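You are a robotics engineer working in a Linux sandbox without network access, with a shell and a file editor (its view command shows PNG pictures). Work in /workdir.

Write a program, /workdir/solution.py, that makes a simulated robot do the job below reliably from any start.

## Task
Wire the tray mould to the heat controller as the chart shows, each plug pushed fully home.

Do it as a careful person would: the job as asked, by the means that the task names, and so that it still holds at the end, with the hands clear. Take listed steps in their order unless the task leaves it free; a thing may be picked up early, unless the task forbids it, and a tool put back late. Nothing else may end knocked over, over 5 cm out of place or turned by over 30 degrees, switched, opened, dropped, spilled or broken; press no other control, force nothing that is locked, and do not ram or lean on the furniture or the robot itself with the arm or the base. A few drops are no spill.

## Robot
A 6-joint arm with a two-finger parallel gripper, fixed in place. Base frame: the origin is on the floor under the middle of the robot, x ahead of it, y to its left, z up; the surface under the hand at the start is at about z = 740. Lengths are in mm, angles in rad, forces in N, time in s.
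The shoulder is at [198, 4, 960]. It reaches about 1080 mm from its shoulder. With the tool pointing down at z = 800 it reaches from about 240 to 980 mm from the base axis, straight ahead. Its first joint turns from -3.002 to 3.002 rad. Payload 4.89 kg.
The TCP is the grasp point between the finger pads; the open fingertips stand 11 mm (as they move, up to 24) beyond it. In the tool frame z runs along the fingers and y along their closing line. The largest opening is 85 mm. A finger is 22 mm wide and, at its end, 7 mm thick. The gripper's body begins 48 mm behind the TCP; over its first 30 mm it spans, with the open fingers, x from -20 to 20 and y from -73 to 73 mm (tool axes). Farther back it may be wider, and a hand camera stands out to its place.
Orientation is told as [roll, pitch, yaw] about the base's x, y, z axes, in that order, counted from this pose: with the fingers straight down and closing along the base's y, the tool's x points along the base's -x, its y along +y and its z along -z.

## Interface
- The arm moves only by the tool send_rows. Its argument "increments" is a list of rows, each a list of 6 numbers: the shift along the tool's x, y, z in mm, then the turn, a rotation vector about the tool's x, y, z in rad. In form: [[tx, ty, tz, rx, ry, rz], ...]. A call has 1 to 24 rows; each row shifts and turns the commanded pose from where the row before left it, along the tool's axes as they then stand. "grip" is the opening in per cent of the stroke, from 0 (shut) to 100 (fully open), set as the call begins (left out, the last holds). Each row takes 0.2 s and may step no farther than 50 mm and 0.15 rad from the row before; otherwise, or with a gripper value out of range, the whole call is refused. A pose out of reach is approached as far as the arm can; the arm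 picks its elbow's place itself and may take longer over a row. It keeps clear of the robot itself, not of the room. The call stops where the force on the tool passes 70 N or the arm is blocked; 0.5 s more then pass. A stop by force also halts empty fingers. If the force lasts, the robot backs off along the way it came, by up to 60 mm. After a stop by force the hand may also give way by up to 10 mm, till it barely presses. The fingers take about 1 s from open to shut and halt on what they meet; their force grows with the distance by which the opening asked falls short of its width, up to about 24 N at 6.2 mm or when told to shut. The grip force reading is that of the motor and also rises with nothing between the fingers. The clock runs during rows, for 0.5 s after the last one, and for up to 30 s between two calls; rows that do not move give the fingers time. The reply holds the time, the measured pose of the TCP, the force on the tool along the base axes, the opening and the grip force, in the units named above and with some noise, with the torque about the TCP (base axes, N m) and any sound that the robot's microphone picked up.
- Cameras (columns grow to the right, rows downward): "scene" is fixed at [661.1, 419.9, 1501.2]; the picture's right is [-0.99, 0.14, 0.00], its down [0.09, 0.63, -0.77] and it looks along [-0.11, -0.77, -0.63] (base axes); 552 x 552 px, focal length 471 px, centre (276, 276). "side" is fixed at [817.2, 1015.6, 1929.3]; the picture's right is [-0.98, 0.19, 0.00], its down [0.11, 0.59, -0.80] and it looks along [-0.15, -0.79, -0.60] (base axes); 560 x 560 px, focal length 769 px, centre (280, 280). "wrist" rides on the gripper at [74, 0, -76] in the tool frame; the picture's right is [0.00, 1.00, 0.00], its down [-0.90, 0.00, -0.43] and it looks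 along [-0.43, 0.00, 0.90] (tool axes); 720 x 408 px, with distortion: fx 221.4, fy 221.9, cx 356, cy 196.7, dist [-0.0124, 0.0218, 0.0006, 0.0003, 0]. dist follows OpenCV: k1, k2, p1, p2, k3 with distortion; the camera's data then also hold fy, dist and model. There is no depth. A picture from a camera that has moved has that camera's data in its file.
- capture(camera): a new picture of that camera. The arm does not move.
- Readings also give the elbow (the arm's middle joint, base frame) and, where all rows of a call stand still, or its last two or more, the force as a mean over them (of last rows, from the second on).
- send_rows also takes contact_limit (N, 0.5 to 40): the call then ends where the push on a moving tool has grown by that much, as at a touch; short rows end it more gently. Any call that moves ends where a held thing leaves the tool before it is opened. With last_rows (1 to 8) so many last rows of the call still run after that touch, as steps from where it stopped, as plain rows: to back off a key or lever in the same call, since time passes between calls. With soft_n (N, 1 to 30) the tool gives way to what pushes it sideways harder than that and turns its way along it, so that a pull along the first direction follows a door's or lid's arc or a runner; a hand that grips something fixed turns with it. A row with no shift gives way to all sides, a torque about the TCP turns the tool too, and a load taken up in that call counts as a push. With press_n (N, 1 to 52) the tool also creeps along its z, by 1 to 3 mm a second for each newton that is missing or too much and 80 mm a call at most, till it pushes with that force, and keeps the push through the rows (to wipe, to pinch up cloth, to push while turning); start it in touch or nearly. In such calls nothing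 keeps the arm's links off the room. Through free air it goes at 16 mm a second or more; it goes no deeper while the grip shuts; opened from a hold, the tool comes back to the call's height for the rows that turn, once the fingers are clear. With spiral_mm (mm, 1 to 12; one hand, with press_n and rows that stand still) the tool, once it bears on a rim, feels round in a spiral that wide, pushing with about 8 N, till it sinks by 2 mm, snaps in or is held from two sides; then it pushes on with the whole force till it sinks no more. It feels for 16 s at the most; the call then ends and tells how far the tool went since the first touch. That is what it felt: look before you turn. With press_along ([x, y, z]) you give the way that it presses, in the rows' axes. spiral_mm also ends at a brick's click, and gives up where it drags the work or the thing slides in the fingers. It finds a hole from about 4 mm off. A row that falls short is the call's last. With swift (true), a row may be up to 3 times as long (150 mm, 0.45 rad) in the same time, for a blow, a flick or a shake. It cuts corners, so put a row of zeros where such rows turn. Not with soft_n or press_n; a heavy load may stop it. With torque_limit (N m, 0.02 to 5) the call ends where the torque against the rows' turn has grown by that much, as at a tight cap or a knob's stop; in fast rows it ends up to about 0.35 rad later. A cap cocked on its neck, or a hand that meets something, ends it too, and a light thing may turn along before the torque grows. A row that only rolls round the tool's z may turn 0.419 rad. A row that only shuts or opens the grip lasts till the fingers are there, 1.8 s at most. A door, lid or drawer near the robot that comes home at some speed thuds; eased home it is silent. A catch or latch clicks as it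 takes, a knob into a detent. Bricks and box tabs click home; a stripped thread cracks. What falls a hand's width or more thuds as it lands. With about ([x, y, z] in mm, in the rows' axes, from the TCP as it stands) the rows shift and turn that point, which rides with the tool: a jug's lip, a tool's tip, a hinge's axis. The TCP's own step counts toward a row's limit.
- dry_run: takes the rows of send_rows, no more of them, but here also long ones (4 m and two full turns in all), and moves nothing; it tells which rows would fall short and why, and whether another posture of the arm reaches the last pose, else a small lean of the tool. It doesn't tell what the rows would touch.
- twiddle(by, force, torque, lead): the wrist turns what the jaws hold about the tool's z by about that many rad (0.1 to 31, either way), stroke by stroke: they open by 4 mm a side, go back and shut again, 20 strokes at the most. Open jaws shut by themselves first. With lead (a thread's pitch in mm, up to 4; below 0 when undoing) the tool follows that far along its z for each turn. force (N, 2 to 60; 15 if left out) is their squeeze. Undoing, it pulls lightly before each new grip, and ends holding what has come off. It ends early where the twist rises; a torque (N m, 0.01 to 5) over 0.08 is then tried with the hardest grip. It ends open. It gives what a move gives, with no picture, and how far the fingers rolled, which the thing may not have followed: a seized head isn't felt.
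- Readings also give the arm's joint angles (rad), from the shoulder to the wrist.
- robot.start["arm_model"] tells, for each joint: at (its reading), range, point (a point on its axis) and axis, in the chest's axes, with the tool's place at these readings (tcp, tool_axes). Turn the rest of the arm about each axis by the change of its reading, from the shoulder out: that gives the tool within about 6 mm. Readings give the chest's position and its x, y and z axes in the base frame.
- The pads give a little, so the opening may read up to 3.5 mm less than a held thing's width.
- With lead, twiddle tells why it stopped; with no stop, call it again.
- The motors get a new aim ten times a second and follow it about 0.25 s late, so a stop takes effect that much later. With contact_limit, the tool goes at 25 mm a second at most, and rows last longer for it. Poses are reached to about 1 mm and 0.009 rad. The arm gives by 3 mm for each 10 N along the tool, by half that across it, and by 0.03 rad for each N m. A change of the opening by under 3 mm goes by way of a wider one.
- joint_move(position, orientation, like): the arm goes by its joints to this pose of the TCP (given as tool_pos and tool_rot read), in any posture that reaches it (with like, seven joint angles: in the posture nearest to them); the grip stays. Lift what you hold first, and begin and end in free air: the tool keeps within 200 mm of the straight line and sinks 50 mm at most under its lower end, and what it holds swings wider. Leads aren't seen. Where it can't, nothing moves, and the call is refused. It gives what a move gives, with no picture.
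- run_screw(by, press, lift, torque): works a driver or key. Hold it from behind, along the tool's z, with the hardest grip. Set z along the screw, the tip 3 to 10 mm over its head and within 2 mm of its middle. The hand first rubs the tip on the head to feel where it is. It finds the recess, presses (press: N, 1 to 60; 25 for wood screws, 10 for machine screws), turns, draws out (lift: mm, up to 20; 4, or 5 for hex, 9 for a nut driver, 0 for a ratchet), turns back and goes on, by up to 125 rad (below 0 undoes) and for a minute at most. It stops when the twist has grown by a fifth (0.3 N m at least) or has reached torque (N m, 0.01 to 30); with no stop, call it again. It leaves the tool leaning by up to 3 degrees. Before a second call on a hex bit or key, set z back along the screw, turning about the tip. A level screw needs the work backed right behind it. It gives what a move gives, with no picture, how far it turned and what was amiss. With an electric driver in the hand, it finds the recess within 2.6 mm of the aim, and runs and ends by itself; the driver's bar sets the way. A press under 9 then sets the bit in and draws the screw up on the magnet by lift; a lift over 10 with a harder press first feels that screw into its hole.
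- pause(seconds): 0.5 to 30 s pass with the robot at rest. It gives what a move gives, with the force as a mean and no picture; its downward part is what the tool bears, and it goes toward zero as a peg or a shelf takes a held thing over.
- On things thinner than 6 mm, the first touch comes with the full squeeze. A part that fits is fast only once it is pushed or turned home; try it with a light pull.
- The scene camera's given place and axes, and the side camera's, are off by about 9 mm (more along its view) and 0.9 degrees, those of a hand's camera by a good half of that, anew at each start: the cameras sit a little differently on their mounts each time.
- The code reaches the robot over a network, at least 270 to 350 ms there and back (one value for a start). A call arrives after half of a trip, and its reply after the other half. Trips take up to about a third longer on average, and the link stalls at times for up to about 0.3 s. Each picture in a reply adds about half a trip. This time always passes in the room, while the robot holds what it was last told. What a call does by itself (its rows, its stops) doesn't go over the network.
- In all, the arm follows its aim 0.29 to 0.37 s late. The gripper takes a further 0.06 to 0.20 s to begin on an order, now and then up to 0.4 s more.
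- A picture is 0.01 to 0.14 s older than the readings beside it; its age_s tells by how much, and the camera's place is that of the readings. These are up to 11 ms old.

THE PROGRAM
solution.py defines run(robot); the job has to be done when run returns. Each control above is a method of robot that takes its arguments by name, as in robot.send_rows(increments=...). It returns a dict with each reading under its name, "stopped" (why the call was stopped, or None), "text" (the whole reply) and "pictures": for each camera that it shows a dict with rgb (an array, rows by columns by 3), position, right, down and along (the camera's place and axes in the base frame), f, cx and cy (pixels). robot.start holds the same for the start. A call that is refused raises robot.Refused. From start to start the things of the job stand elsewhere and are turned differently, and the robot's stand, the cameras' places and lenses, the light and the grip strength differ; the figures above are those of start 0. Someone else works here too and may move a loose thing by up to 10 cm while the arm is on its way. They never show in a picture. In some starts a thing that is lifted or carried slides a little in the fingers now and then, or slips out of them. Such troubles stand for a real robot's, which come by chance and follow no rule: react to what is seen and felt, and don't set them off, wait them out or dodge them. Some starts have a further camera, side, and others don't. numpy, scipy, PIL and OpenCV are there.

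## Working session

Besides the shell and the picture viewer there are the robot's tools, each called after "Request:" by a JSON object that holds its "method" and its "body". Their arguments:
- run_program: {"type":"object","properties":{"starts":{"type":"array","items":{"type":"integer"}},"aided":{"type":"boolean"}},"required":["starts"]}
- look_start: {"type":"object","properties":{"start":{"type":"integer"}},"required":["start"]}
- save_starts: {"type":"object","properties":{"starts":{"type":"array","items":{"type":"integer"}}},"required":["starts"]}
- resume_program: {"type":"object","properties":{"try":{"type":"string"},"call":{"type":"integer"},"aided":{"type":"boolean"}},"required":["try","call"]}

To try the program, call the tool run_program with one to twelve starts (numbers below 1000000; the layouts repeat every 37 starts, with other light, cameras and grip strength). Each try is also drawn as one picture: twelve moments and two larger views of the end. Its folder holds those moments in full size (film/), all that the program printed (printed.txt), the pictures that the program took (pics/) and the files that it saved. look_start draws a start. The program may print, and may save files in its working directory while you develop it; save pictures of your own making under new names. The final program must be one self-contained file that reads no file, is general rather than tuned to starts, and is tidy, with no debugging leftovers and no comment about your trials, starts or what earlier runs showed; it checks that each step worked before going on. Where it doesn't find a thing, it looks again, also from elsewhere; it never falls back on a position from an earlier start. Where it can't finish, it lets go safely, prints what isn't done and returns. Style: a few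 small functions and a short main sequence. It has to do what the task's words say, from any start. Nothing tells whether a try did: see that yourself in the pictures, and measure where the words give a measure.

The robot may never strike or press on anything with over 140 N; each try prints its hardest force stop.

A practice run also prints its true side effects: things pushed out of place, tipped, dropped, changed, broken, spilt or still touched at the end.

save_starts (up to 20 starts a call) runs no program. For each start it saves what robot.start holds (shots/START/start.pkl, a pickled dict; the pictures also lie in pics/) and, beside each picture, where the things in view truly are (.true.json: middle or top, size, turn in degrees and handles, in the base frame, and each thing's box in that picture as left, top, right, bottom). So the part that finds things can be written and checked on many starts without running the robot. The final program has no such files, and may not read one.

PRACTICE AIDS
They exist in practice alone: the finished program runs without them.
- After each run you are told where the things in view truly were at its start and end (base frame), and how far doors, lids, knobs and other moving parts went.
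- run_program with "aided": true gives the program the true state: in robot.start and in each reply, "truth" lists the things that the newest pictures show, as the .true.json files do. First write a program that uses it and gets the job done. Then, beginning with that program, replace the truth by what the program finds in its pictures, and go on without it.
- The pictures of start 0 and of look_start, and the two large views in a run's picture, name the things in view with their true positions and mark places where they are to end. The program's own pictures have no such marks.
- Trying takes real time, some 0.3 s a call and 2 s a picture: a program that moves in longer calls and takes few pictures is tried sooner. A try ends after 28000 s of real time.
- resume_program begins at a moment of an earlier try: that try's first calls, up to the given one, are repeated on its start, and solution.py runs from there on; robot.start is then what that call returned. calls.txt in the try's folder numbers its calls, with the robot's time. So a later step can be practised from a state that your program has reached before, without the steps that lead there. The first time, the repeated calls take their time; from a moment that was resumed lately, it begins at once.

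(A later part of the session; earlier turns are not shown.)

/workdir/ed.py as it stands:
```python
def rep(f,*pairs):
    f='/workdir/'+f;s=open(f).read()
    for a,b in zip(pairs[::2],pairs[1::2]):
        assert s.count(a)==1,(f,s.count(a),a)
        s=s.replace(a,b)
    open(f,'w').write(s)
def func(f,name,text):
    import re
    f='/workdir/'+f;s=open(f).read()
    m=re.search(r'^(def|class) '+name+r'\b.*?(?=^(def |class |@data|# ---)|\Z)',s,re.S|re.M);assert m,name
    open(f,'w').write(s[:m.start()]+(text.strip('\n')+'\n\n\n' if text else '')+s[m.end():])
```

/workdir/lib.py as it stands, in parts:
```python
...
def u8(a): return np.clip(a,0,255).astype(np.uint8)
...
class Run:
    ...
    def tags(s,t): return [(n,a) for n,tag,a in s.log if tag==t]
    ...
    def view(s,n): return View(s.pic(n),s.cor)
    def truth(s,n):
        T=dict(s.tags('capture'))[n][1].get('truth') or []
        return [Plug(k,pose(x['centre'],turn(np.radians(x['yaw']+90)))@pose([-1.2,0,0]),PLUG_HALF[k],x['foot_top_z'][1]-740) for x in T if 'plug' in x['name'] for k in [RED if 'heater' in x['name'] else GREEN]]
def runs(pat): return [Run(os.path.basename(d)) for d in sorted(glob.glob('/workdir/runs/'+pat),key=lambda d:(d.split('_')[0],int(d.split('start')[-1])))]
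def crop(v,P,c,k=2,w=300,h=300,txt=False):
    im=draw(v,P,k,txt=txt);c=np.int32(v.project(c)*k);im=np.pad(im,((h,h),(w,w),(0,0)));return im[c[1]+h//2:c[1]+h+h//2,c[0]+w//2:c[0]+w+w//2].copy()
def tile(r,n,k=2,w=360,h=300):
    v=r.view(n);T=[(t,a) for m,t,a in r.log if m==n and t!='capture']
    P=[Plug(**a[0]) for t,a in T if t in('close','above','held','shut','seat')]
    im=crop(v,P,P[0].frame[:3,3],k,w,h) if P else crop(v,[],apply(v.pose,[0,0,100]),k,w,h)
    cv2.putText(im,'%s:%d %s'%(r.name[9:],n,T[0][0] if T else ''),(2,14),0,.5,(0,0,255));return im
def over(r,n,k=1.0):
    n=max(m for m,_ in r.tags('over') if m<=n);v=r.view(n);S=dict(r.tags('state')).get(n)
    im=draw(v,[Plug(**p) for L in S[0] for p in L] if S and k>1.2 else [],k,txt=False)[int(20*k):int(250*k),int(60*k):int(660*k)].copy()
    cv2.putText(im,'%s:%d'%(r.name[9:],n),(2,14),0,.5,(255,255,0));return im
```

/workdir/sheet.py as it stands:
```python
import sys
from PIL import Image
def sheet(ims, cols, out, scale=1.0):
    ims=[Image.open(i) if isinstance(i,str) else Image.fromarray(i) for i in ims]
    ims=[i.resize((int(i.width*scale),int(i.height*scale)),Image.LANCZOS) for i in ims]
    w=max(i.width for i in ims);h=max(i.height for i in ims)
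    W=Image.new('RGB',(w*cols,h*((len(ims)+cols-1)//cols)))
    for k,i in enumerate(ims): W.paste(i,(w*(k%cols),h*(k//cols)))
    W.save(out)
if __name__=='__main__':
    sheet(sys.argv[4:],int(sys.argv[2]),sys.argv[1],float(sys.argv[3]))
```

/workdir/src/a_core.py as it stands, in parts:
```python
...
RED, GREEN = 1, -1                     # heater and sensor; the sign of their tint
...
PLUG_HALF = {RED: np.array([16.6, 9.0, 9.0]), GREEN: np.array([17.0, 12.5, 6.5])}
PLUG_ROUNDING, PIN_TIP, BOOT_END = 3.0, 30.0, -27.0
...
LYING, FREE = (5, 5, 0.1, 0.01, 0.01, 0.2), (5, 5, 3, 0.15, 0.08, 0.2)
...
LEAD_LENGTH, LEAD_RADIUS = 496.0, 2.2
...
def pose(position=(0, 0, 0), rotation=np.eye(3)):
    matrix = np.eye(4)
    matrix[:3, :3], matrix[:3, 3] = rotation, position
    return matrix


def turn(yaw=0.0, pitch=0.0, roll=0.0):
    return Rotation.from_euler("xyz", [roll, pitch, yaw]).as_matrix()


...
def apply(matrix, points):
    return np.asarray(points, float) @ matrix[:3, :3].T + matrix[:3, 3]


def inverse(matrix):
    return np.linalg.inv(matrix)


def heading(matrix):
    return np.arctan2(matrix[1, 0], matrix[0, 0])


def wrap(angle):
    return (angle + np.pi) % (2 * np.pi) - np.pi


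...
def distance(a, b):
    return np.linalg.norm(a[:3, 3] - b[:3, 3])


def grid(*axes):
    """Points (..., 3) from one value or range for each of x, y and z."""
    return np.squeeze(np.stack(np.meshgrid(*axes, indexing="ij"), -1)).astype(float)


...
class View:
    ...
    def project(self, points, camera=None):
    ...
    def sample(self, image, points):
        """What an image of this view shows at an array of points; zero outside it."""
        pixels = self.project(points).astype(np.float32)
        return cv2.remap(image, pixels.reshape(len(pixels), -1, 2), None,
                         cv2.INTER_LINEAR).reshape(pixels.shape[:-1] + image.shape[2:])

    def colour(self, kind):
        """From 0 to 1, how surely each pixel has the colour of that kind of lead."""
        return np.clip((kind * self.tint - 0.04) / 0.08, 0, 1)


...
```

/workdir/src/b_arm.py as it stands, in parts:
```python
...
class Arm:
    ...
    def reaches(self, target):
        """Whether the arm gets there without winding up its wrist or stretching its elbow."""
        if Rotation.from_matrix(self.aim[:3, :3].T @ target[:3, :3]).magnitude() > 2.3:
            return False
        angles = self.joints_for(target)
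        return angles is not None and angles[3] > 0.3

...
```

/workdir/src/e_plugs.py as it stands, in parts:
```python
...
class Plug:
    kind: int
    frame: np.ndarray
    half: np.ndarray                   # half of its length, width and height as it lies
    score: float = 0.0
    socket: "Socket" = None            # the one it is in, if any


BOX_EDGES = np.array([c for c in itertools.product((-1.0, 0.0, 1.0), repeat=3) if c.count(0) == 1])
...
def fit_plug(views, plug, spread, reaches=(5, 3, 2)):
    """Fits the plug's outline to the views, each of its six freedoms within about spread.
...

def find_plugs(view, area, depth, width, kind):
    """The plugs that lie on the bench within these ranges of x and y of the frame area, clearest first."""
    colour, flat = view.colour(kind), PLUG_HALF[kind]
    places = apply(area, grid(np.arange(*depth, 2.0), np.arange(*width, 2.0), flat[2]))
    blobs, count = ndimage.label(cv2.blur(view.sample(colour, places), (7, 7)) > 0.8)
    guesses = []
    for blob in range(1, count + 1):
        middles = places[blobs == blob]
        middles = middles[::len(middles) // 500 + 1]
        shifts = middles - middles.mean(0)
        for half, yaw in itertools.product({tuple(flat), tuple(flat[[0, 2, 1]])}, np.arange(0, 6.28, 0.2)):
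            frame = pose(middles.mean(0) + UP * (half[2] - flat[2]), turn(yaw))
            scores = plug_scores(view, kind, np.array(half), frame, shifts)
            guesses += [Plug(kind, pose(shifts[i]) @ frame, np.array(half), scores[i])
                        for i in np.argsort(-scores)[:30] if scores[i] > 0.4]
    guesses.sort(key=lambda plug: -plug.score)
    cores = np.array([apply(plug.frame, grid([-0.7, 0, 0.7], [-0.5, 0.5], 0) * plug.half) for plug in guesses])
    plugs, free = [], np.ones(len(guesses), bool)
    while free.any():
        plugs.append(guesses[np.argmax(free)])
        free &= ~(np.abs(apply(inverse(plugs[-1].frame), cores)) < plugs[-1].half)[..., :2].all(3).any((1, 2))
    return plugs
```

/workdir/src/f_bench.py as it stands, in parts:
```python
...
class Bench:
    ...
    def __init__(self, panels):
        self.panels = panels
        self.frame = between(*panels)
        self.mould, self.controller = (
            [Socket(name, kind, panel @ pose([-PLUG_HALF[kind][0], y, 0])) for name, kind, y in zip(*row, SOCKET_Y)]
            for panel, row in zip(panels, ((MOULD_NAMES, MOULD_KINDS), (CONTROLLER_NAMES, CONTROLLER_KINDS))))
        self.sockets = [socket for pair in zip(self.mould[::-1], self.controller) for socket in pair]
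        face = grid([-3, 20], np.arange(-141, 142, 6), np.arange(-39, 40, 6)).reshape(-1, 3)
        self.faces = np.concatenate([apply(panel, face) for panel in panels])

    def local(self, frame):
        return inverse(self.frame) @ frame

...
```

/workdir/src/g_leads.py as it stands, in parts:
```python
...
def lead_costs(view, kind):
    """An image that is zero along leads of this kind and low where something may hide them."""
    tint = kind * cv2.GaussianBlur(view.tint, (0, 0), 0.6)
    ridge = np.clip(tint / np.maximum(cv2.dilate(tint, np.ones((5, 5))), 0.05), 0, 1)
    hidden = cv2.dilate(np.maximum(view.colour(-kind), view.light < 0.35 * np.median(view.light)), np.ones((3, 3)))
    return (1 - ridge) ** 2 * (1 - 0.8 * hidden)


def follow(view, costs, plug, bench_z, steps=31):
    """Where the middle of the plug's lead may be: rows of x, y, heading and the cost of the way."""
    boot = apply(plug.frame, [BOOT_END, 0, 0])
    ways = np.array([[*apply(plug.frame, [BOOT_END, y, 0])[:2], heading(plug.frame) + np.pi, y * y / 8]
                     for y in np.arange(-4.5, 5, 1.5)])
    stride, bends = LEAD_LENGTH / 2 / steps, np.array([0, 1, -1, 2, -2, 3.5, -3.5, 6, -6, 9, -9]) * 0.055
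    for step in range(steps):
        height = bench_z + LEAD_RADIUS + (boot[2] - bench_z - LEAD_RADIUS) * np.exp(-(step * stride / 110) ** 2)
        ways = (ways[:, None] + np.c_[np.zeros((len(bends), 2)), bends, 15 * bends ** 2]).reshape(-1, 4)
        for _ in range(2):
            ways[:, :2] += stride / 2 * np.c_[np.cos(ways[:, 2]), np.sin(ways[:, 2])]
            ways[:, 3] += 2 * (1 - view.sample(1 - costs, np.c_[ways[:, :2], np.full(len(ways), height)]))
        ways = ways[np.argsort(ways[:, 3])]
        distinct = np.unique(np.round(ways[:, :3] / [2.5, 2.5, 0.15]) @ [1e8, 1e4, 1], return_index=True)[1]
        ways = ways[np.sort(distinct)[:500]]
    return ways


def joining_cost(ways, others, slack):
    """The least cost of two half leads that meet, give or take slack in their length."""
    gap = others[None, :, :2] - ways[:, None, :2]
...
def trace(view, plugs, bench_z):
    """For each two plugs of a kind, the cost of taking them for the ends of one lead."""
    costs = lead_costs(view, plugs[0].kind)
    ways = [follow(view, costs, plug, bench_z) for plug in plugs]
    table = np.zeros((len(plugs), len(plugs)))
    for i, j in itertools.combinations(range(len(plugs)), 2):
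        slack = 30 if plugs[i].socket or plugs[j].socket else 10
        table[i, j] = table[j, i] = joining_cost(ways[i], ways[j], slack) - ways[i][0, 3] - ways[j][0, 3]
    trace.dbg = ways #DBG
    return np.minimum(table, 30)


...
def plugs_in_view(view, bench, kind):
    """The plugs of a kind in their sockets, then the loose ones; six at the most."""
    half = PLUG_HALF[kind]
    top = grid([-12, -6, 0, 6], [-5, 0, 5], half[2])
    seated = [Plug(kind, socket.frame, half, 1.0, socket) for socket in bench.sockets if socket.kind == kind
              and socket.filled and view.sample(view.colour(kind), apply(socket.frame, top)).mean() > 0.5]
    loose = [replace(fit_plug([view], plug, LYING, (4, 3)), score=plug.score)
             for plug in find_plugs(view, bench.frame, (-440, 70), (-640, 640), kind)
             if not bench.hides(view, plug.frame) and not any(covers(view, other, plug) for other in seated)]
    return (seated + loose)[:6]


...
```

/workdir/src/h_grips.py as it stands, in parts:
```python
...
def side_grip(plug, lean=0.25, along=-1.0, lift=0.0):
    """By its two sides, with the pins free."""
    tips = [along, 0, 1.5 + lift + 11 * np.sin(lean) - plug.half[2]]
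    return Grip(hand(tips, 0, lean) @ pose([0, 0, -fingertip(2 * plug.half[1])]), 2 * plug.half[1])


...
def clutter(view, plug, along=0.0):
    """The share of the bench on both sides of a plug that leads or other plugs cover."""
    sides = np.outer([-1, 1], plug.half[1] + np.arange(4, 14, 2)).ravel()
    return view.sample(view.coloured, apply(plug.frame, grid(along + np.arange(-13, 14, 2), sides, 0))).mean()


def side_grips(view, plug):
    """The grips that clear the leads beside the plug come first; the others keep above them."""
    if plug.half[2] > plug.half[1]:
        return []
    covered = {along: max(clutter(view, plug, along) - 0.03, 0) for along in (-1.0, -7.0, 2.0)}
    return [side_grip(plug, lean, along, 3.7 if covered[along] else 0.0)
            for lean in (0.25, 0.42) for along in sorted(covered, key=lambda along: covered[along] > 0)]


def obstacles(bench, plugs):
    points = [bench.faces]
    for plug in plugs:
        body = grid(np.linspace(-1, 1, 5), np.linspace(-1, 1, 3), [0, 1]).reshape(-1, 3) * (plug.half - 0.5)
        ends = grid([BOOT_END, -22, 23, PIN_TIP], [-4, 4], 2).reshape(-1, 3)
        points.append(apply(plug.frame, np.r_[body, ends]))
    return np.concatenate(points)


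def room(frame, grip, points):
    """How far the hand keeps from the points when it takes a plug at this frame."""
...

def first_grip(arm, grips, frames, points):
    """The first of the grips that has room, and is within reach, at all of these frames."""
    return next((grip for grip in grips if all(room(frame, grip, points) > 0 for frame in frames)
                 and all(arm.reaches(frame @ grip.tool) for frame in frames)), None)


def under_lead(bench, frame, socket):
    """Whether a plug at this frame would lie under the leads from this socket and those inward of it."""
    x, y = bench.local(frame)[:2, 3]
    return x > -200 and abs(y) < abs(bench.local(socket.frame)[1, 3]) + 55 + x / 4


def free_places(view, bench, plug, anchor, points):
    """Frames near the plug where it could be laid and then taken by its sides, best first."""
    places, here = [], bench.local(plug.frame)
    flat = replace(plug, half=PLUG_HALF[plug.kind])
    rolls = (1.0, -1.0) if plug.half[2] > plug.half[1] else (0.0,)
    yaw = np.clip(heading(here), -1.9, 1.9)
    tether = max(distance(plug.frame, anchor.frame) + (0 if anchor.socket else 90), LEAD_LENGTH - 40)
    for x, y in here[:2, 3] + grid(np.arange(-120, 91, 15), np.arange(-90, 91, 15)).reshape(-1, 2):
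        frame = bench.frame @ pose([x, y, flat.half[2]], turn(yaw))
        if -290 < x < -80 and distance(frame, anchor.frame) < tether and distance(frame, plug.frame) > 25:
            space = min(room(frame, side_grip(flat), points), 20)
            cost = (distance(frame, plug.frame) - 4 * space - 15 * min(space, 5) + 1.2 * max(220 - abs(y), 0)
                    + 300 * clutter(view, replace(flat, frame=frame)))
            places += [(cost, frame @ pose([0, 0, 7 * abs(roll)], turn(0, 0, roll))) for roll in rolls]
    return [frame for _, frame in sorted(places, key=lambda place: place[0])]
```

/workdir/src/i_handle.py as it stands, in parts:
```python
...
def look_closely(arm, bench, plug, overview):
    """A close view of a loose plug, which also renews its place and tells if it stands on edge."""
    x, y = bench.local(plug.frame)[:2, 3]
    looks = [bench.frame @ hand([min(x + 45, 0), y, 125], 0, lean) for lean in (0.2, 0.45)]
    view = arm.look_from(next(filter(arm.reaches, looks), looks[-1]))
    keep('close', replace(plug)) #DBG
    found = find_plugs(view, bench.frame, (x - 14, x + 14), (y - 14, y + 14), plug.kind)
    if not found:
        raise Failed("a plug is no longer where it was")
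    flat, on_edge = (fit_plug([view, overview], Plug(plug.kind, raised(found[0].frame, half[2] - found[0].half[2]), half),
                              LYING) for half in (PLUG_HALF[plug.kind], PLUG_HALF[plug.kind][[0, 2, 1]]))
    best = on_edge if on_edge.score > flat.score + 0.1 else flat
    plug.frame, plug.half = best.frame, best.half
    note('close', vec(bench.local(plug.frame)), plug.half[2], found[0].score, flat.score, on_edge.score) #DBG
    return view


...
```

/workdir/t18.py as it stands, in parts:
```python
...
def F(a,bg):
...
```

```bash
cd /workdir && cat >> t18.py <<'E'
S=[d for d in D if d[3]==GREEN]
X=np.array([F(d[4],d[5])-F(d[4][::-1,::-1],d[5]) for d in S]);s=X[:,0]+X[:,1]+.5*X[:,3]
o=np.argsort(np.abs(s))[:16].tolist()+np.argsort(s)[:40:5].tolist()+[i for i in range(len(S)) if S[i][0]=='007_start35' and s[i]<0][:1]
ims=[]
for i in o:
    im=cv2.resize(u8(S[i][4][...,3:].astype(float).transpose(1,0,2)/S[i][5]*450),None,fx=2.5,fy=2.5);cv2.putText(im,'%s:%d %.2f %.2f'%(S[i][0][9:],S[i][1],s[i],X[i,4]),(2,14),0,.5,(0,0,255));ims.append(im)
sheet(ims,5,'v/a.png')
E
python t18.py >/dev/null
```

```text
(no output)
```

View /workdir/v/a.png

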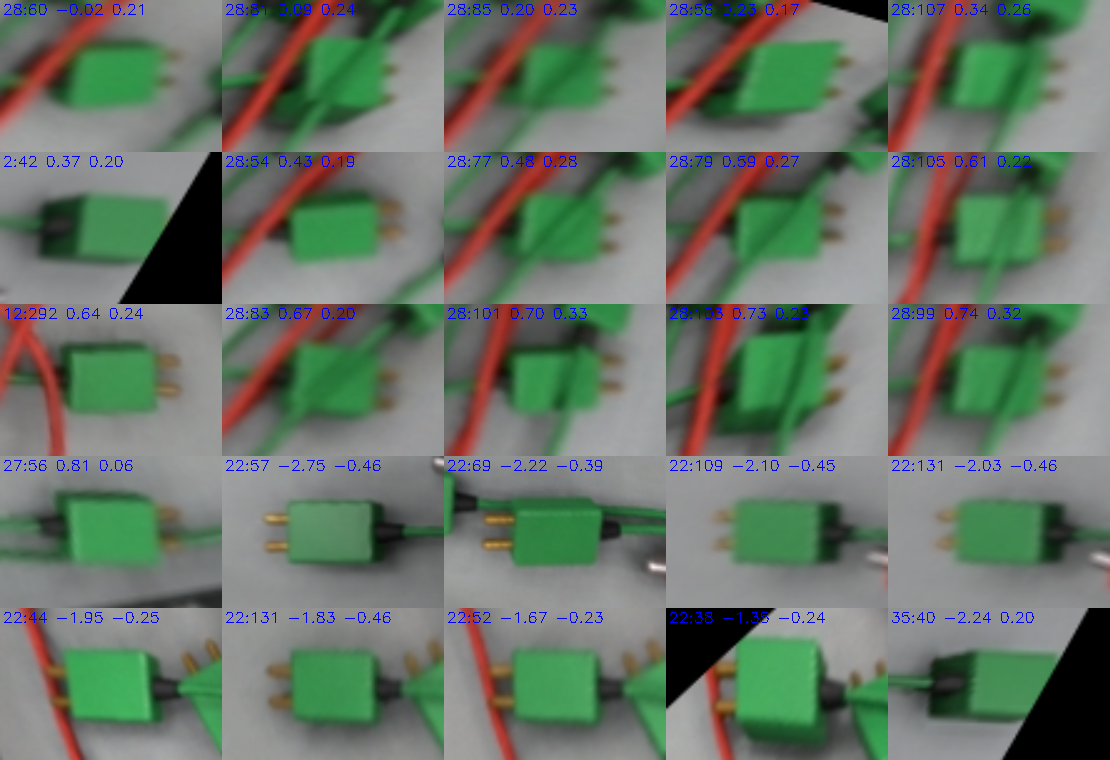

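```bash
cd /workdir && for s in 35 0 15 12; do echo == $s; grep "=====\|MOVE\|FAILED" runs/009_start$s/out.txt | awk '/=====/{s=$NF;next}{print s,$0}'; done; cat > t16.py <<'E'
from lib import *
r=Run('009_start35');q=Run('009_start0')
import re
def mv(r): return [int(l[1:].split()[0]) for l in open(r.dir+'/out.txt') if 'MOVE' in l]
a=mv(r);b=mv(q)
sheet([over(r,n,1.0) for n in a[4:10]]+[over(q,n,1.0) for n in b[4:7]],3,'v/a.png')
E
python t16.py
```

```text
== 35
S3 [40 68] MOVE from [ -41.1 -204.5] to [-101.1 -204.5]
S3 [54 93] MOVE from [-32.2 216.5] to [-92.2 216.5]
S3 [68 118] MOVE from [-17.7 332.8] to [-92.7 362.8]
S3 [83 146] MOVE from [ -73.  -324.5] to [ -88.  -354.5]
S1 [292 531] MOVE from [ -97.2 -225.1] to [-202.2 -225.1]
S1 [310 564] MOVE from [-127.4  285.3] to [-127.4  345.3]
S1 [324 590] MOVE from [-125. -200.] to [-125. -245.]
S1 [342 624] MOVE from [-126.1  301.2] to [-126.1  346.2]
S1 [356 650] MOVE from [-124.7 -197.8] to [-124.7 -242.8]
S1 [370 678] MOVE from [-127.3  303.6] to [-127.3  333.6]
== 0
S3 [40 69] MOVE from [-51.5 123.8] to [-156.5  183.8]
S3 [56 100] MOVE from [ -41.1 -253.4] to [-101.1 -238.4]
S3 [72 128] MOVE from [-30. 292.] to [-90. 322.]
H2 [249 447] MOVE from [-196.2 -114.9] to [-181.2 -204.9]
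SA [293 530] MOVE from [-66.8 325.9] to [-81.8 370.9]
SA [309 559] MOVE from [-177.3 -166.4] to [-177.3 -211.4]
SA [327 593] MOVE from [-198.9 -303.4] to [-153.9 -303.4]
SA [349 632] FAILED something is in the fingers' way
S1 [385 696] MOVE from [-175.9 -209.5] to [-175.9 -239.5]
S1 [405 733] MOVE from [-116.4  306.9] to [-146.4  321.9]
== 15
S3 [40 69] MOVE from [-28.9 274.1] to [-88.9 349.1]
S3 [57 100] MOVE from [ -16.7 -341.6] to [ -91.7 -431.6]
S3 [82 147] MOVE from [ -15.4 -190.4] to [ -90.4 -205.4]
H3 [170 313] MOVE from [-91.2 113.6] to [-121.2  173.6]
HC [257 475] MOVE from [ -78.8 -263. ] to [-183.8 -218. ]
S1 [357 652] MOVE from [-178.6 -224.5] to [-223.6 -224.5]
S1 [379 694] FAILED something is in the fingers' way
S1 [385 707] MOVE from [-127.9  285.1] to [-127.9  330.1]
S1 [399 732] MOVE from [-148.1 -208.9] to [-148.1 -238.9]
H1 [472 863] MOVE from [-73.1 238.6] to [-103.1  298.6]
== 12
S3 [40 71] MOVE from [-49.1 284.9] to [-94.1 284.9]
S3 [56 100] MOVE from [ -49.2 -257. ] to [ -94.2 -257. ]
S3 [73 130] MOVE from [-27.2 -81.7] to [ -87.2 -141.7]
S3 [91 161] MOVE from [-23.8 164.9] to [-98.8 209.9]
S3 [106 189] MOVE from [ -20.9 -329.1] to [ -80.9 -374.1]
S2 [227 410] MOVE from [ -82.8 -145.5] to [-172.8 -220.5]
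H2 [294 535] MOVE from [-125.8 -166. ] to [-110.8 -211. ]
S1 [363 660] MOVE from [-110.7 -211.5] to [-155.7 -241.5]
```

View /workdir/v/a.png

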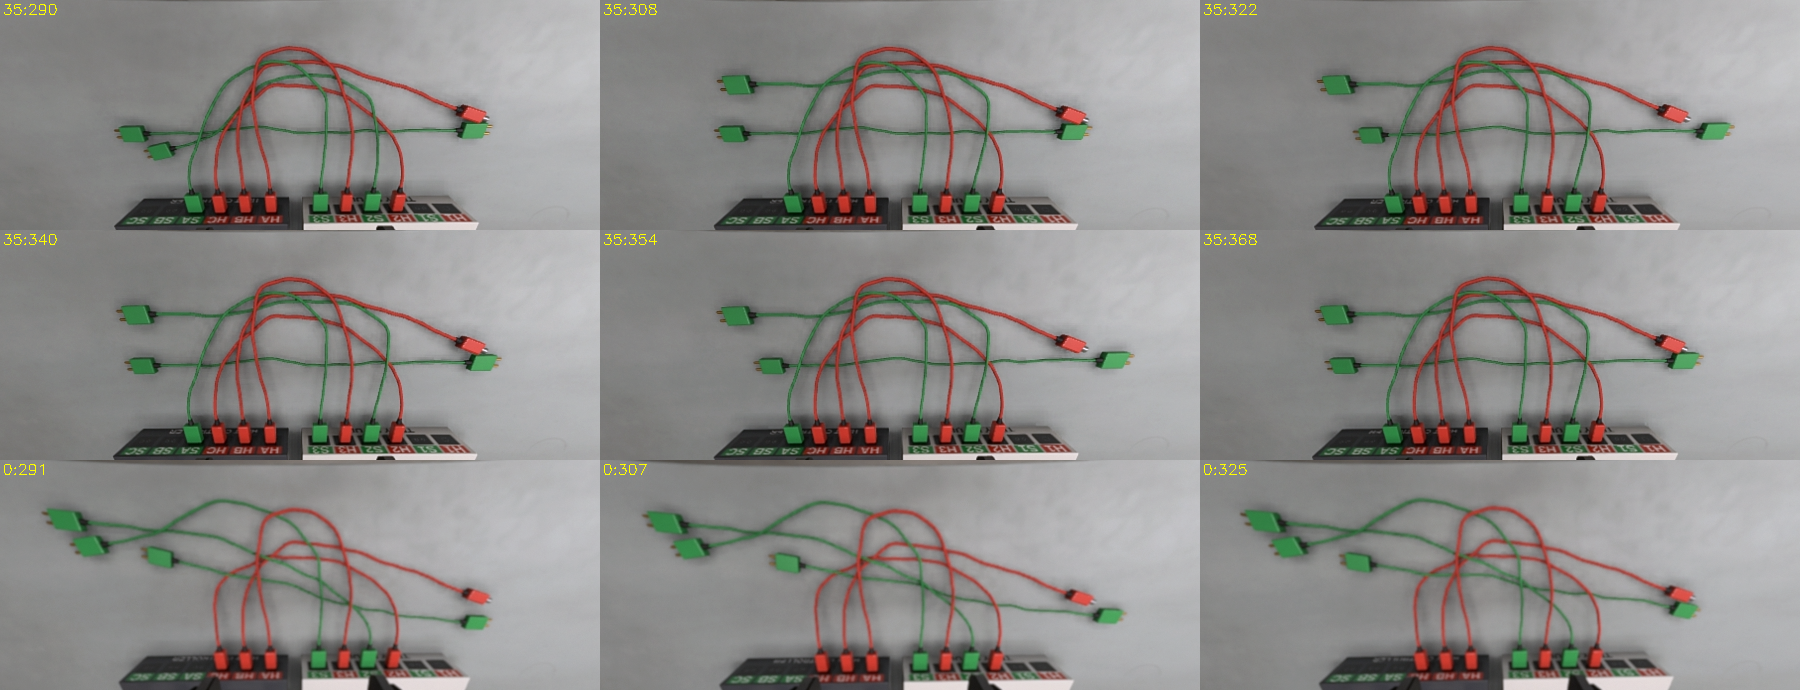

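```bash
cd /workdir && cp -r src src_009 && cat > e1.py <<'E'
from ed import *
rep('src/e_plugs.py','''    blobs, count = ndimage.label(cv2.blur(view.sample(colour, places), (7, 7)) > 0.8)
''','''    bridged = cv2.morphologyEx(view.sample(colour, places), cv2.MORPH_CLOSE, np.ones((5, 5)))
    blobs, count = ndimage.label(cv2.blur(bridged, (7, 7)) > 0.8)
''','''def find_plugs(''','''def rear_signs(view, kind, frame):
    """How clearly a plug at this frame has a black boot and a thin lead behind it, and brass ahead."""
    boot = view.sample(view.light, apply(frame, grid([-25, -23, -21], [-1, 0, 1], 2))).mean()
    lead = view.sample(view.layers[kind], apply(frame, grid([-35, -31], [-8, 0, 8], 1)))[..., 0].mean(0)
    pins = view.sample(view.rgb, apply(frame, grid([21, 23, 25], [-6, -5, 5, 6], 2)))
    brass = np.clip(8 * (pins[..., :2].min(-1) - pins[..., 2]) / (pins.sum(-1) + 30), 0, 1).mean()
    return np.array([-np.log(boot + 10), lead @ [-0.3, 1, -0.3], brass * (kind == GREEN)])


def right_way_round(view, plug):
    turned = plug.frame @ pose(rotation=turn(np.pi))
    signs = rear_signs(view, plug.kind, plug.frame) - rear_signs(view, plug.kind, turned)
    right_way_round.dbg = np.clip(signs, -1, 1).sum() #DBG
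    return plug if np.clip(signs, -1, 1).sum() >= 0 else replace(plug, frame=turned)


def find_plugs(''')
rep('src/g_leads.py','''    loose = [replace(fit_plug([view], plug, LYING, (4, 3)), score=plug.score)''','''    loose = [right_way_round(view, replace(fit_plug([view], plug, LYING, (4, 3)), score=plug.score))''')
rep('src/i_handle.py','''    best = on_edge if on_edge.score > flat.score + 0.1 else flat
''','''    best = right_way_round(view, on_edge if on_edge.score > flat.score + 0.1 else flat)
''','''flat.score, on_edge.score) #DBG''','''flat.score, on_edge.score, 'way', right_way_round.dbg) #DBG''')
E
python e1.py; cat > t19.py <<'E'
from lib import *
import multiprocessing as mp
def job(name):
    r=Run(name);out=[];T=[]
    L=r.tags('over')
    if name in('009_start28','009_start30','009_start27'): L=L[:16]
    for n,a in L:
        v=r.view(n);loc=r.bench.local(v.pose)[:3,3]
        tr=r.truth(n);t0=time.process_time()
        P={k:plugs_in_view(v,r.bench,k) for k in(RED,GREEN)} if name[:3]=='007' else None
        if P is None:
            for s in r.bench.sockets: s.filled=any(distance(s.frame,p.frame)<5 for p in tr) or (s.kind==GREEN and any(p['socket']==s.name for m,S in r.tags('state') if m<=n+8 for p in S[0][1]))
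            P={k:plugs_in_view(v,r.bench,k) for k in(RED,GREEN)}
        T.append(time.process_time()-t0)
        for t in tr:
            p=min(P[t.kind],key=lambda p:distance(p.frame,t.frame));d=np.linalg.norm((p.frame-t.frame)[:2,3]);a=abs(np.degrees(wrap(heading(p.frame)-heading(t.frame))))
            px=v.project(t.frame[:3,3])
            if (d>10 or a>20) and 15<px[0]<705 and px[1]>15 and not(name.endswith('t22') and a>160): out.append((name,n,'cam',np.int32(loc).tolist(),t.kind,np.int32(r.bench.local(t.frame)[:3,3]).tolist(),round(d),round(a),len(P[t.kind]),round(min(p.score for p in P[t.kind]),2)))
    return out,max(T),len(L)
if __name__=='__main__':
    R=mp.Pool(2).map(job,[os.path.basename(d) for d in sorted(glob.glob('runs/'+sys.argv[1]))])
    for o,t,n in R:
        for x in o: print(*x)
    print(max(t for o,t,n in R),sum(n for o,t,n in R))
E
time python t19.py '00[789]_*'
```

```text
007_start15 42 cam [-228, -197, 307] 1 [-17, -342, 8] 79 10 5 0.51
007_start18 38 cam [-233, 203, 321] 1 [-54, 330, 8] 198 1 3 0.57
007_start18 42 cam [-233, 4, 358] 1 [-14, -214, 8] 261 11 5 0.85
007_start30 38 cam [-236, 192, 322] -1 [-10, 381, 5] 123 19 5 0.81
009_start28 56 cam [-226, 220, 315] -1 [-90, -231, 9] 10 3 5 0.69
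009_start28 107 cam [-311, -1, 356] 1 [-75, 161, 8] 54 17 5 0.45
009_start31 258 cam [-226, 1, 350] 1 [-29, 236, 20] 13 135 6 0.62
1.4316508520000042 285
real	3m10.741s
user	5m22.274s
sys	0m1.432s
```

```bash
cd /workdir && cat > t16.py <<'E'
from lib import *
r=Run('009_start31');q=Run('009_start0');s=Run('009_start15')
def last(r,t,n): return max(m for m,_ in r.tags(t) if m<=n)
ims=[over(r,n,1.0) for n in (200,230,258)]
ims+=[np.hstack([tile(x,last(x,'close',n),1.5,300,230),tile(x,last(x,'above',n),1.5,300,230)]) for x,n in((r,135),(q,349),(s,379))]
sheet(ims,3,'v/a.png')
E
python t16.py; grep -B4 "FAILED" runs/009_start{31,0,15}/out.txt | cut -d/ -f3- | cut -c9-; grep -A12 "^\[24[0-9] " runs/009_start31/out.txt | head -24
```

```text
[125 233] MARGIN 27.12
[127 239] close [-254.7  300.3    9.    -0.2    0.1   67.9] 9.0 1.0 0.85 0.85
[129 243] above [ 0.1 -0.3  0.4 -5.8  1.3 -1.1] 0.98 1.0 grip [ -1.1   0.   -4.5   0.  -14.3   0. ]
[135 253] down [ 2.1  1.7 -2.   0.1 -0.1 -0.4] [0.7, -0.2, 0.3]
[135 253] FAILED something is in the fingers' way

[343 618] MARGIN 16.91
[345 624] close [-155.  -304.5    6.5   -0.    -0.   -80. ] 6.5 0.92 0.97 0.46
[347 628] above [-0.3 -0.6  1.7  2.   4.   2. ] 0.92 1.0 grip [ -1.    0.   -2.3   0.  -14.3   0. ]
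[349 632] down [-2.7 -2.1  0.4 -0.1 -0.1  0.1] [0.9, -0.3, -0.9]
[349 632] FAILED something is in the fingers' way

[371 681] close [-128.   284.9    6.5   -0.    -0.1   86.7] 6.5 0.93 0.99 0.44
[373 685] above [ 0.1  0.1 -0.1 -1.9 -1.7  0.1] 1.0 1.0 grip [  2.    0.    1.4   0.  -14.3   0. ]
[379 694]   ! stopped in row 4: the force on the tool changed by as much as was asked; the commanded pos 
[379 694] down [  0.1  -0.8 -11.9   0.1   0.1   0. ] [-0.8, 0.6, 0.6]
[379 694] FAILED something is in the fingers' way
[240 457] held [ 1.  -0.3 -1.4 -0.4  0.1  0.2] 0.98 true None
[245 466] enter [-11.7   0.5  -0.4   0.2   0.7   0.2] [-11.5  -0.7   2.3]
[247 476]   ! stopped in row 3: it sank and bears again, or is held from two sides; the commanded pose i 
[248 478] spiral [-5.3  1.3  3.9  4.2  4.7 -1.3]
[248 478]   push -5.26 1.1
[249 480]   push -4.95 20.6
[250 482]   push -4.59 26.94
[251 484]   push -3.53 29.19
[252 485]   push -0.99 28.51
[253 487]   !  snap
[253 487]   push 0.57 29.71
[254 489]   eased [ 1.1  1.   1.9  3.9  5.  -1.2] [-1.4  0.3 -5.8]
[258 496] pairing 1 kept 0 8.25 traced 0 2.46 min score 0.62
[258 496] pairing -1 kept 3 14.06 traced 3 36.72 min score 0.69
[258 496] AUDIT wrong heater lead True 16.5
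[258 496] ===== HC
[260 501] close [-73.2 334.6   6.5  -0.1  -0.  121. ] 6.5 0.96 0.94 0.36
[260 501] MOVE from [-73.2 334.6] to [-118.2  364.6]
```

View /workdir/v/a.png

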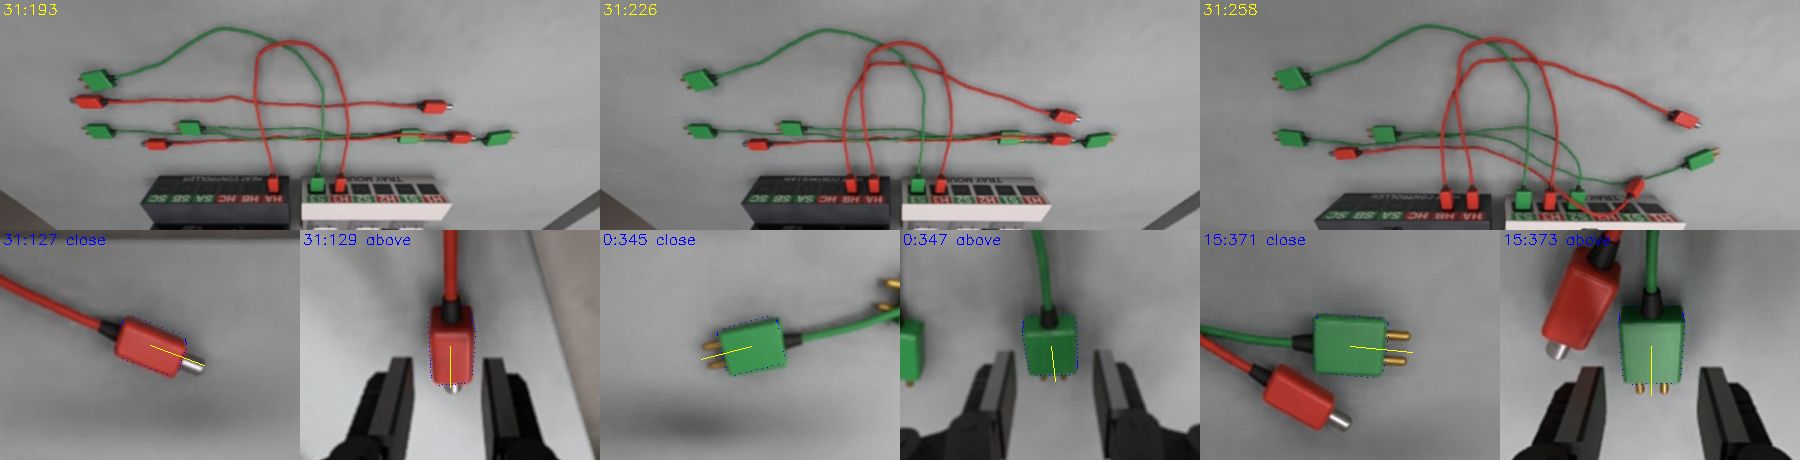

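```bash
cd /workdir && cat > t20.py <<'E'
from lib import *
D=[]
def rough(view,plug):
    top=view.sample(view.rgb,apply(plug.frame,grid(np.linspace(-1,1,14),np.linspace(-1,1,10),1)*(plug.half-[4,3.5,0])))[...,int(plug.kind==GREEN)]
    lo,hi=np.percentile(top,[4,75]);return lo/hi
for r in runs('00[789]_*'):
    L=r.tags('close')
    if r.name=='009_start27': L=L[:14]
    for n,a in L:
        v=r.view(n);p=fit_plug([v],Plug(**a[0]),LYING)
        D.append((rough(v,p),r.name,n,crop(v,[],p.frame[:3,3],1.5,150,130)))
D.sort(key=lambda d:d[0]);print(len(D),np.percentile([d[0] for d in D],[5,10,20,30,50]))
for d in D[:36]: cv2.putText(d[3],'%.2f %s:%d'%(d[0],d[1][9:],d[2]),(2,14),0,.5,(0,0,255))
sheet([d[3] for d in D[:36]],9,'v/a.png')
E
python t20.py
```

```text
330 [0.87 0.9  0.91 0.93 0.94]
```

View /workdir/v/a.png

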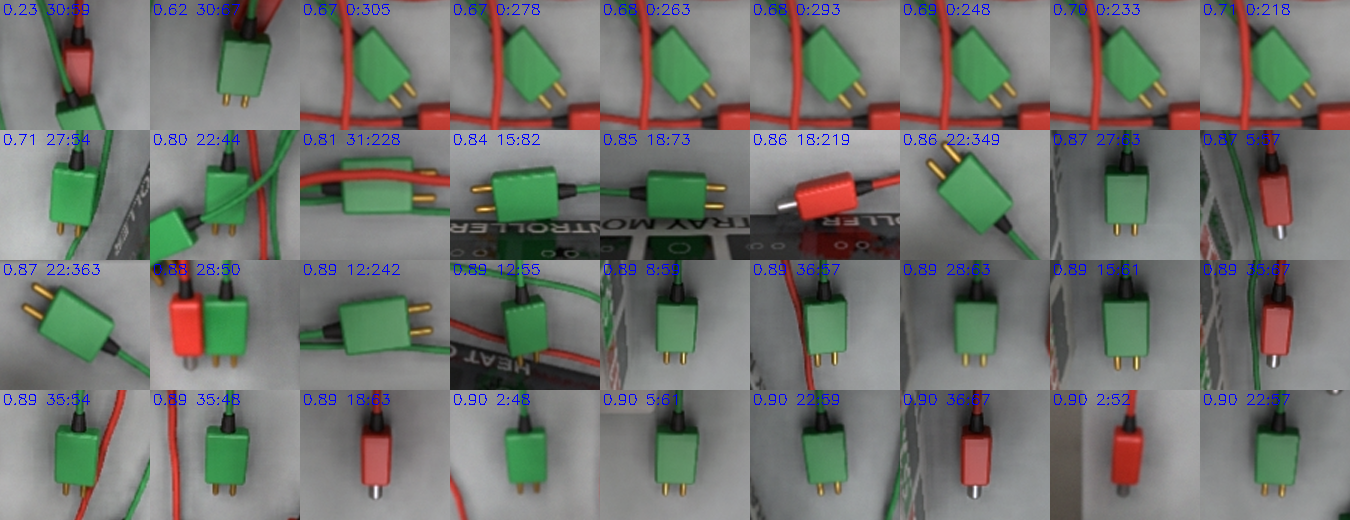

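```bash
cd /workdir && cat > e2.py <<'E'
from ed import *
rep('src/e_plugs.py','''    socket: "Socket" = None            # the one it is in, if any
''','''    socket: "Socket" = None            # the one it is in, if any
    lead: np.ndarray = None            # points along its half of the lead
''')
func('src/g_leads.py','follow','''
def follow(view, costs, plug, bench_z, steps=31):
    """Ways from the plug to the middle of its lead, best first: rows of x, y, heading, cost and all points passed."""
    boot = apply(plug.frame, [BOOT_END, 0, 0])
    ways = np.array([[*apply(plug.frame, [BOOT_END, y, 0])[:2], heading(plug.frame) + np.pi, y * y / 8]
                     for y in np.arange(-4.5, 5, 1.5)])
    stride, bends = LEAD_LENGTH / 2 / steps, np.array([0, 1, -1, 2, -2, 3.5, -3.5, 6, -6, 9, -9]) * 0.055
    for step in range(steps):
        height = bench_z + LEAD_RADIUS + (boot[2] - bench_z - LEAD_RADIUS) * np.exp(-(step * stride / 110) ** 2)
        ways = np.repeat(ways, len(bends), 0)
        ways[:, 2:4] += np.resize(np.c_[bends, 15 * bends ** 2], (len(ways), 2))
        for _ in range(2):
            ways[:, :2] += stride / 2 * np.c_[np.cos(ways[:, 2]), np.sin(ways[:, 2])]
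            points = np.c_[ways[:, :2], np.full(len(ways), height)]
            ways[:, 3] += 2 * (1 - view.sample(1 - costs, points))
        ways = np.c_[ways, points][np.argsort(ways[:, 3])]
        distinct = np.unique(np.round(ways[:, :3] / [2.5, 2.5, 0.15]) @ [1e8, 1e4, 1], return_index=True)[1]
        ways = ways[np.sort(distinct)[:500]]
    return ways
''')
rep('src/g_leads.py','''    """For each two plugs of a kind, the cost of taking them for the ends of one lead."""
    costs = lead_costs(view, plugs[0].kind)
    ways = [follow(view, costs, plug, bench_z) for plug in plugs]
''','''    """Notes where each plug's lead runs. Returns for each two plugs the cost of taking them for one lead's ends."""
    costs = lead_costs(view, plugs[0].kind)
    ways = [follow(view, costs, plug, bench_z) for plug in plugs]
    for plug, way in zip(plugs, ways):
        plug.lead = way[0, 4:].reshape(-1, 3)
''')
rep('src/f_bench.py','''for panel in panels])

    def local''','''for panel in panels])
        self.bumps = []                # points where the fingers have lately met something unseen

    def local''')
rep('src/h_grips.py','''    points = [bench.faces]
''','''    points = [bench.faces, *bench.bumps]
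''','''        ends = grid([BOOT_END, -22, 23, PIN_TIP], [-4, 4], 2).reshape(-1, 3)
''','''        ends = [[x, side * y, 2] for x, y in ((BOOT_END, 3), (-22, 4.5), (23, 6.5), (PIN_TIP, 6.5)) for side in (-1, 1)]
''')
func('src/h_grips.py','under_lead','''
def under_lead(bench, frame, socket, margin=55):
    """Whether a plug at this frame would lie under the leads from this socket and the filled ones."""
    x, y = bench.local(frame)[:2, 3]
    span = [bench.local(other.frame)[1, 3] for other in bench.sockets if other.filled or other is socket]
    return x > -200 and max(min(span) - y, y - max(span)) < margin + x / 4


def crosses(lead, plug, margin=3):
    """Whether any of these points of a lead lies over or under the plug."""
    x, y, _ = apply(inverse(plug.frame), lead).T
    return ((np.abs(x) < plug.half[0] + margin) & (np.abs(y) < plug.half[1] + margin)).any()


def covered(view, plug):
    """Whether something lies on the plug, whose top is otherwise evenly lit."""
    top = grid(np.linspace(-1, 1, 14), np.linspace(-1, 1, 10), 1) * (plug.half - [4, 3.5, 0])
    low, high = np.percentile(view.sample(view.colour(plug.kind) * view.light, apply(plug.frame, top)), [4, 75])
    return low < 0.8 * high
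''')
rep('src/h_grips.py','''    covered = {along: max(clutter(view, plug, along) - 0.03, 0) for along in (-1.0, -7.0, 2.0)}
    return [side_grip(plug, lean, along, 3.7 if covered[along] else 0.0)
            for lean in (0.25, 0.42) for along in sorted(covered, key=lambda along: covered[along] > 0)]
''','''    lifts = {along: 3.7 * (clutter(view, plug, along) > 0.03) for along in (-1.0, -7.0, 2.0)}
    return [side_grip(plug, lean, along, lifts[along]) for lean in (0.25, 0.42) for along in sorted(lifts, key=lifts.get)]
''')
func('src/h_grips.py','free_places','''
def free_places(view, bench, plug, anchor, neighbours):
    """Frames near the plug where it could be laid and then taken by its sides, best first."""
    places, here, points = [], bench.local(plug.frame), obstacles(bench, neighbours)
    flat = replace(plug, half=PLUG_HALF[plug.kind])
    rolls = (1.0, -1.0) if plug.half[2] > plug.half[1] else (0.0,)
    yaw = np.clip(heading(here), -1.9, 1.9)
    tether = max(distance(plug.frame, anchor.frame), LEAD_LENGTH + (-40 if anchor.socket else 40))
    for x, y in here[:2, 3] + grid(np.arange(-150, 91, 15), np.arange(-90, 91, 15)).reshape(-1, 2):
        frame = bench.frame @ pose([x, y, flat.half[2]], turn(yaw))
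        shift, drag = (frame - plug.frame)[:3, 3], max(distance(frame, anchor.frame) - tether, 0)
        if -290 < x < -80 and drag <= (0 if anchor.socket else 90) and np.linalg.norm(shift) > 25:
            space = min(room(frame, side_grip(flat), points), 20)
            slack = plug.lead + np.linspace(shift, 0, len(plug.lead))
            taut = np.linspace(slack[0], slack[-1], len(slack))
            crossed = sum(crosses(np.r_[slack, taut], other, 6) for other in neighbours if not other.socket)
            cost = (np.linalg.norm(shift) + 2 * drag + 80 * crossed - 4 * space - 15 * min(space, 5)
                    + 1.2 * max(220 - abs(y), 0) + 300 * clutter(view, replace(flat, frame=frame)))
            places += [(cost, frame @ pose([0, 0, 7 * abs(roll)], turn(0, 0, roll))) for roll in rolls]
    return [frame for _, frame in sorted(places, key=lambda place: place[0])]
''')
func('src/h_grips.py','first_grip','''
def first_grip(arm, grips, frames, points, least=0.0):
    """The first of the grips that has the least room asked, and is within reach, at all of these frames."""
    return next((grip for grip in grips if all(room(frame, grip, points) > least for frame in frames)
                 and all(arm.reaches(frame @ grip.tool) for frame in frames)), None)
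''')
E
python e2.py; cat > t20.py <<'E'
from lib import *
D=[]
for r in runs('00[789]_*'):
    L=r.tags('close')
    if r.name=='009_start27': L=L[:14]
    for n,a in L:
        view=r.view(n);plug=fit_plug([view],Plug(**a[0]),LYING)
        top = grid(np.linspace(-1, 1, 14), np.linspace(-1, 1, 10), 1) * (plug.half - [4, 3.5, 0])
        low, high = np.percentile(view.sample(view.colour(plug.kind) * view.light, apply(plug.frame, top)), [4, 75])
        D.append((round(float(low/high),2),r.name[9:],n))
print(sorted(D)[:30])
E
python t20.py; grep -h "down" runs/009_*/out.txt | sed 's/.*down \[//; s/\].*//' | python -c "
import sys,numpy as np
a=np.array([l.split()[:3] for l in sys.stdin],float);print(len(a));print(np.percentile(a,[0,2,10,50,90,98,100],axis=0))"
```

```text
[(0.0, '30', 59), (0.0, '30', 67), (0.5, '0', 305), (0.52, '0', 263), (0.57, '0', 278), (0.57, '0', 293), (0.59, '0', 248), (0.68, '27', 54), (0.72, '0', 233), (0.73, '0', 218), (0.76, '31', 228), (0.77, '22', 44), (0.82, '22', 349), (0.83, '15', 82), (0.83, '22', 363), (0.84, '12', 242), (0.84, '18', 73), (0.84, '28', 50), (0.85, '18', 219), (0.85, '5', 57), (0.86, '27', 63), (0.86, '31', 141), (0.87, '0', 145), (0.87, '0', 161), (0.87, '12', 55), (0.87, '22', 111), (0.87, '36', 57), (0.87, '8', 59), (0.88, '15', 54), (0.88, '15', 61)]
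138
[[ -2.7    -2.1   -11.9  ]
 [ -1.7    -1.9    -1.726]
 [ -0.8    -1.13   -0.9  ]
 [  0.1    -0.1    -0.1  ]
 [  0.93    0.93    0.8  ]
 [  1.726   1.778   1.5  ]
 [  2.1     2.4     1.8  ]]
```

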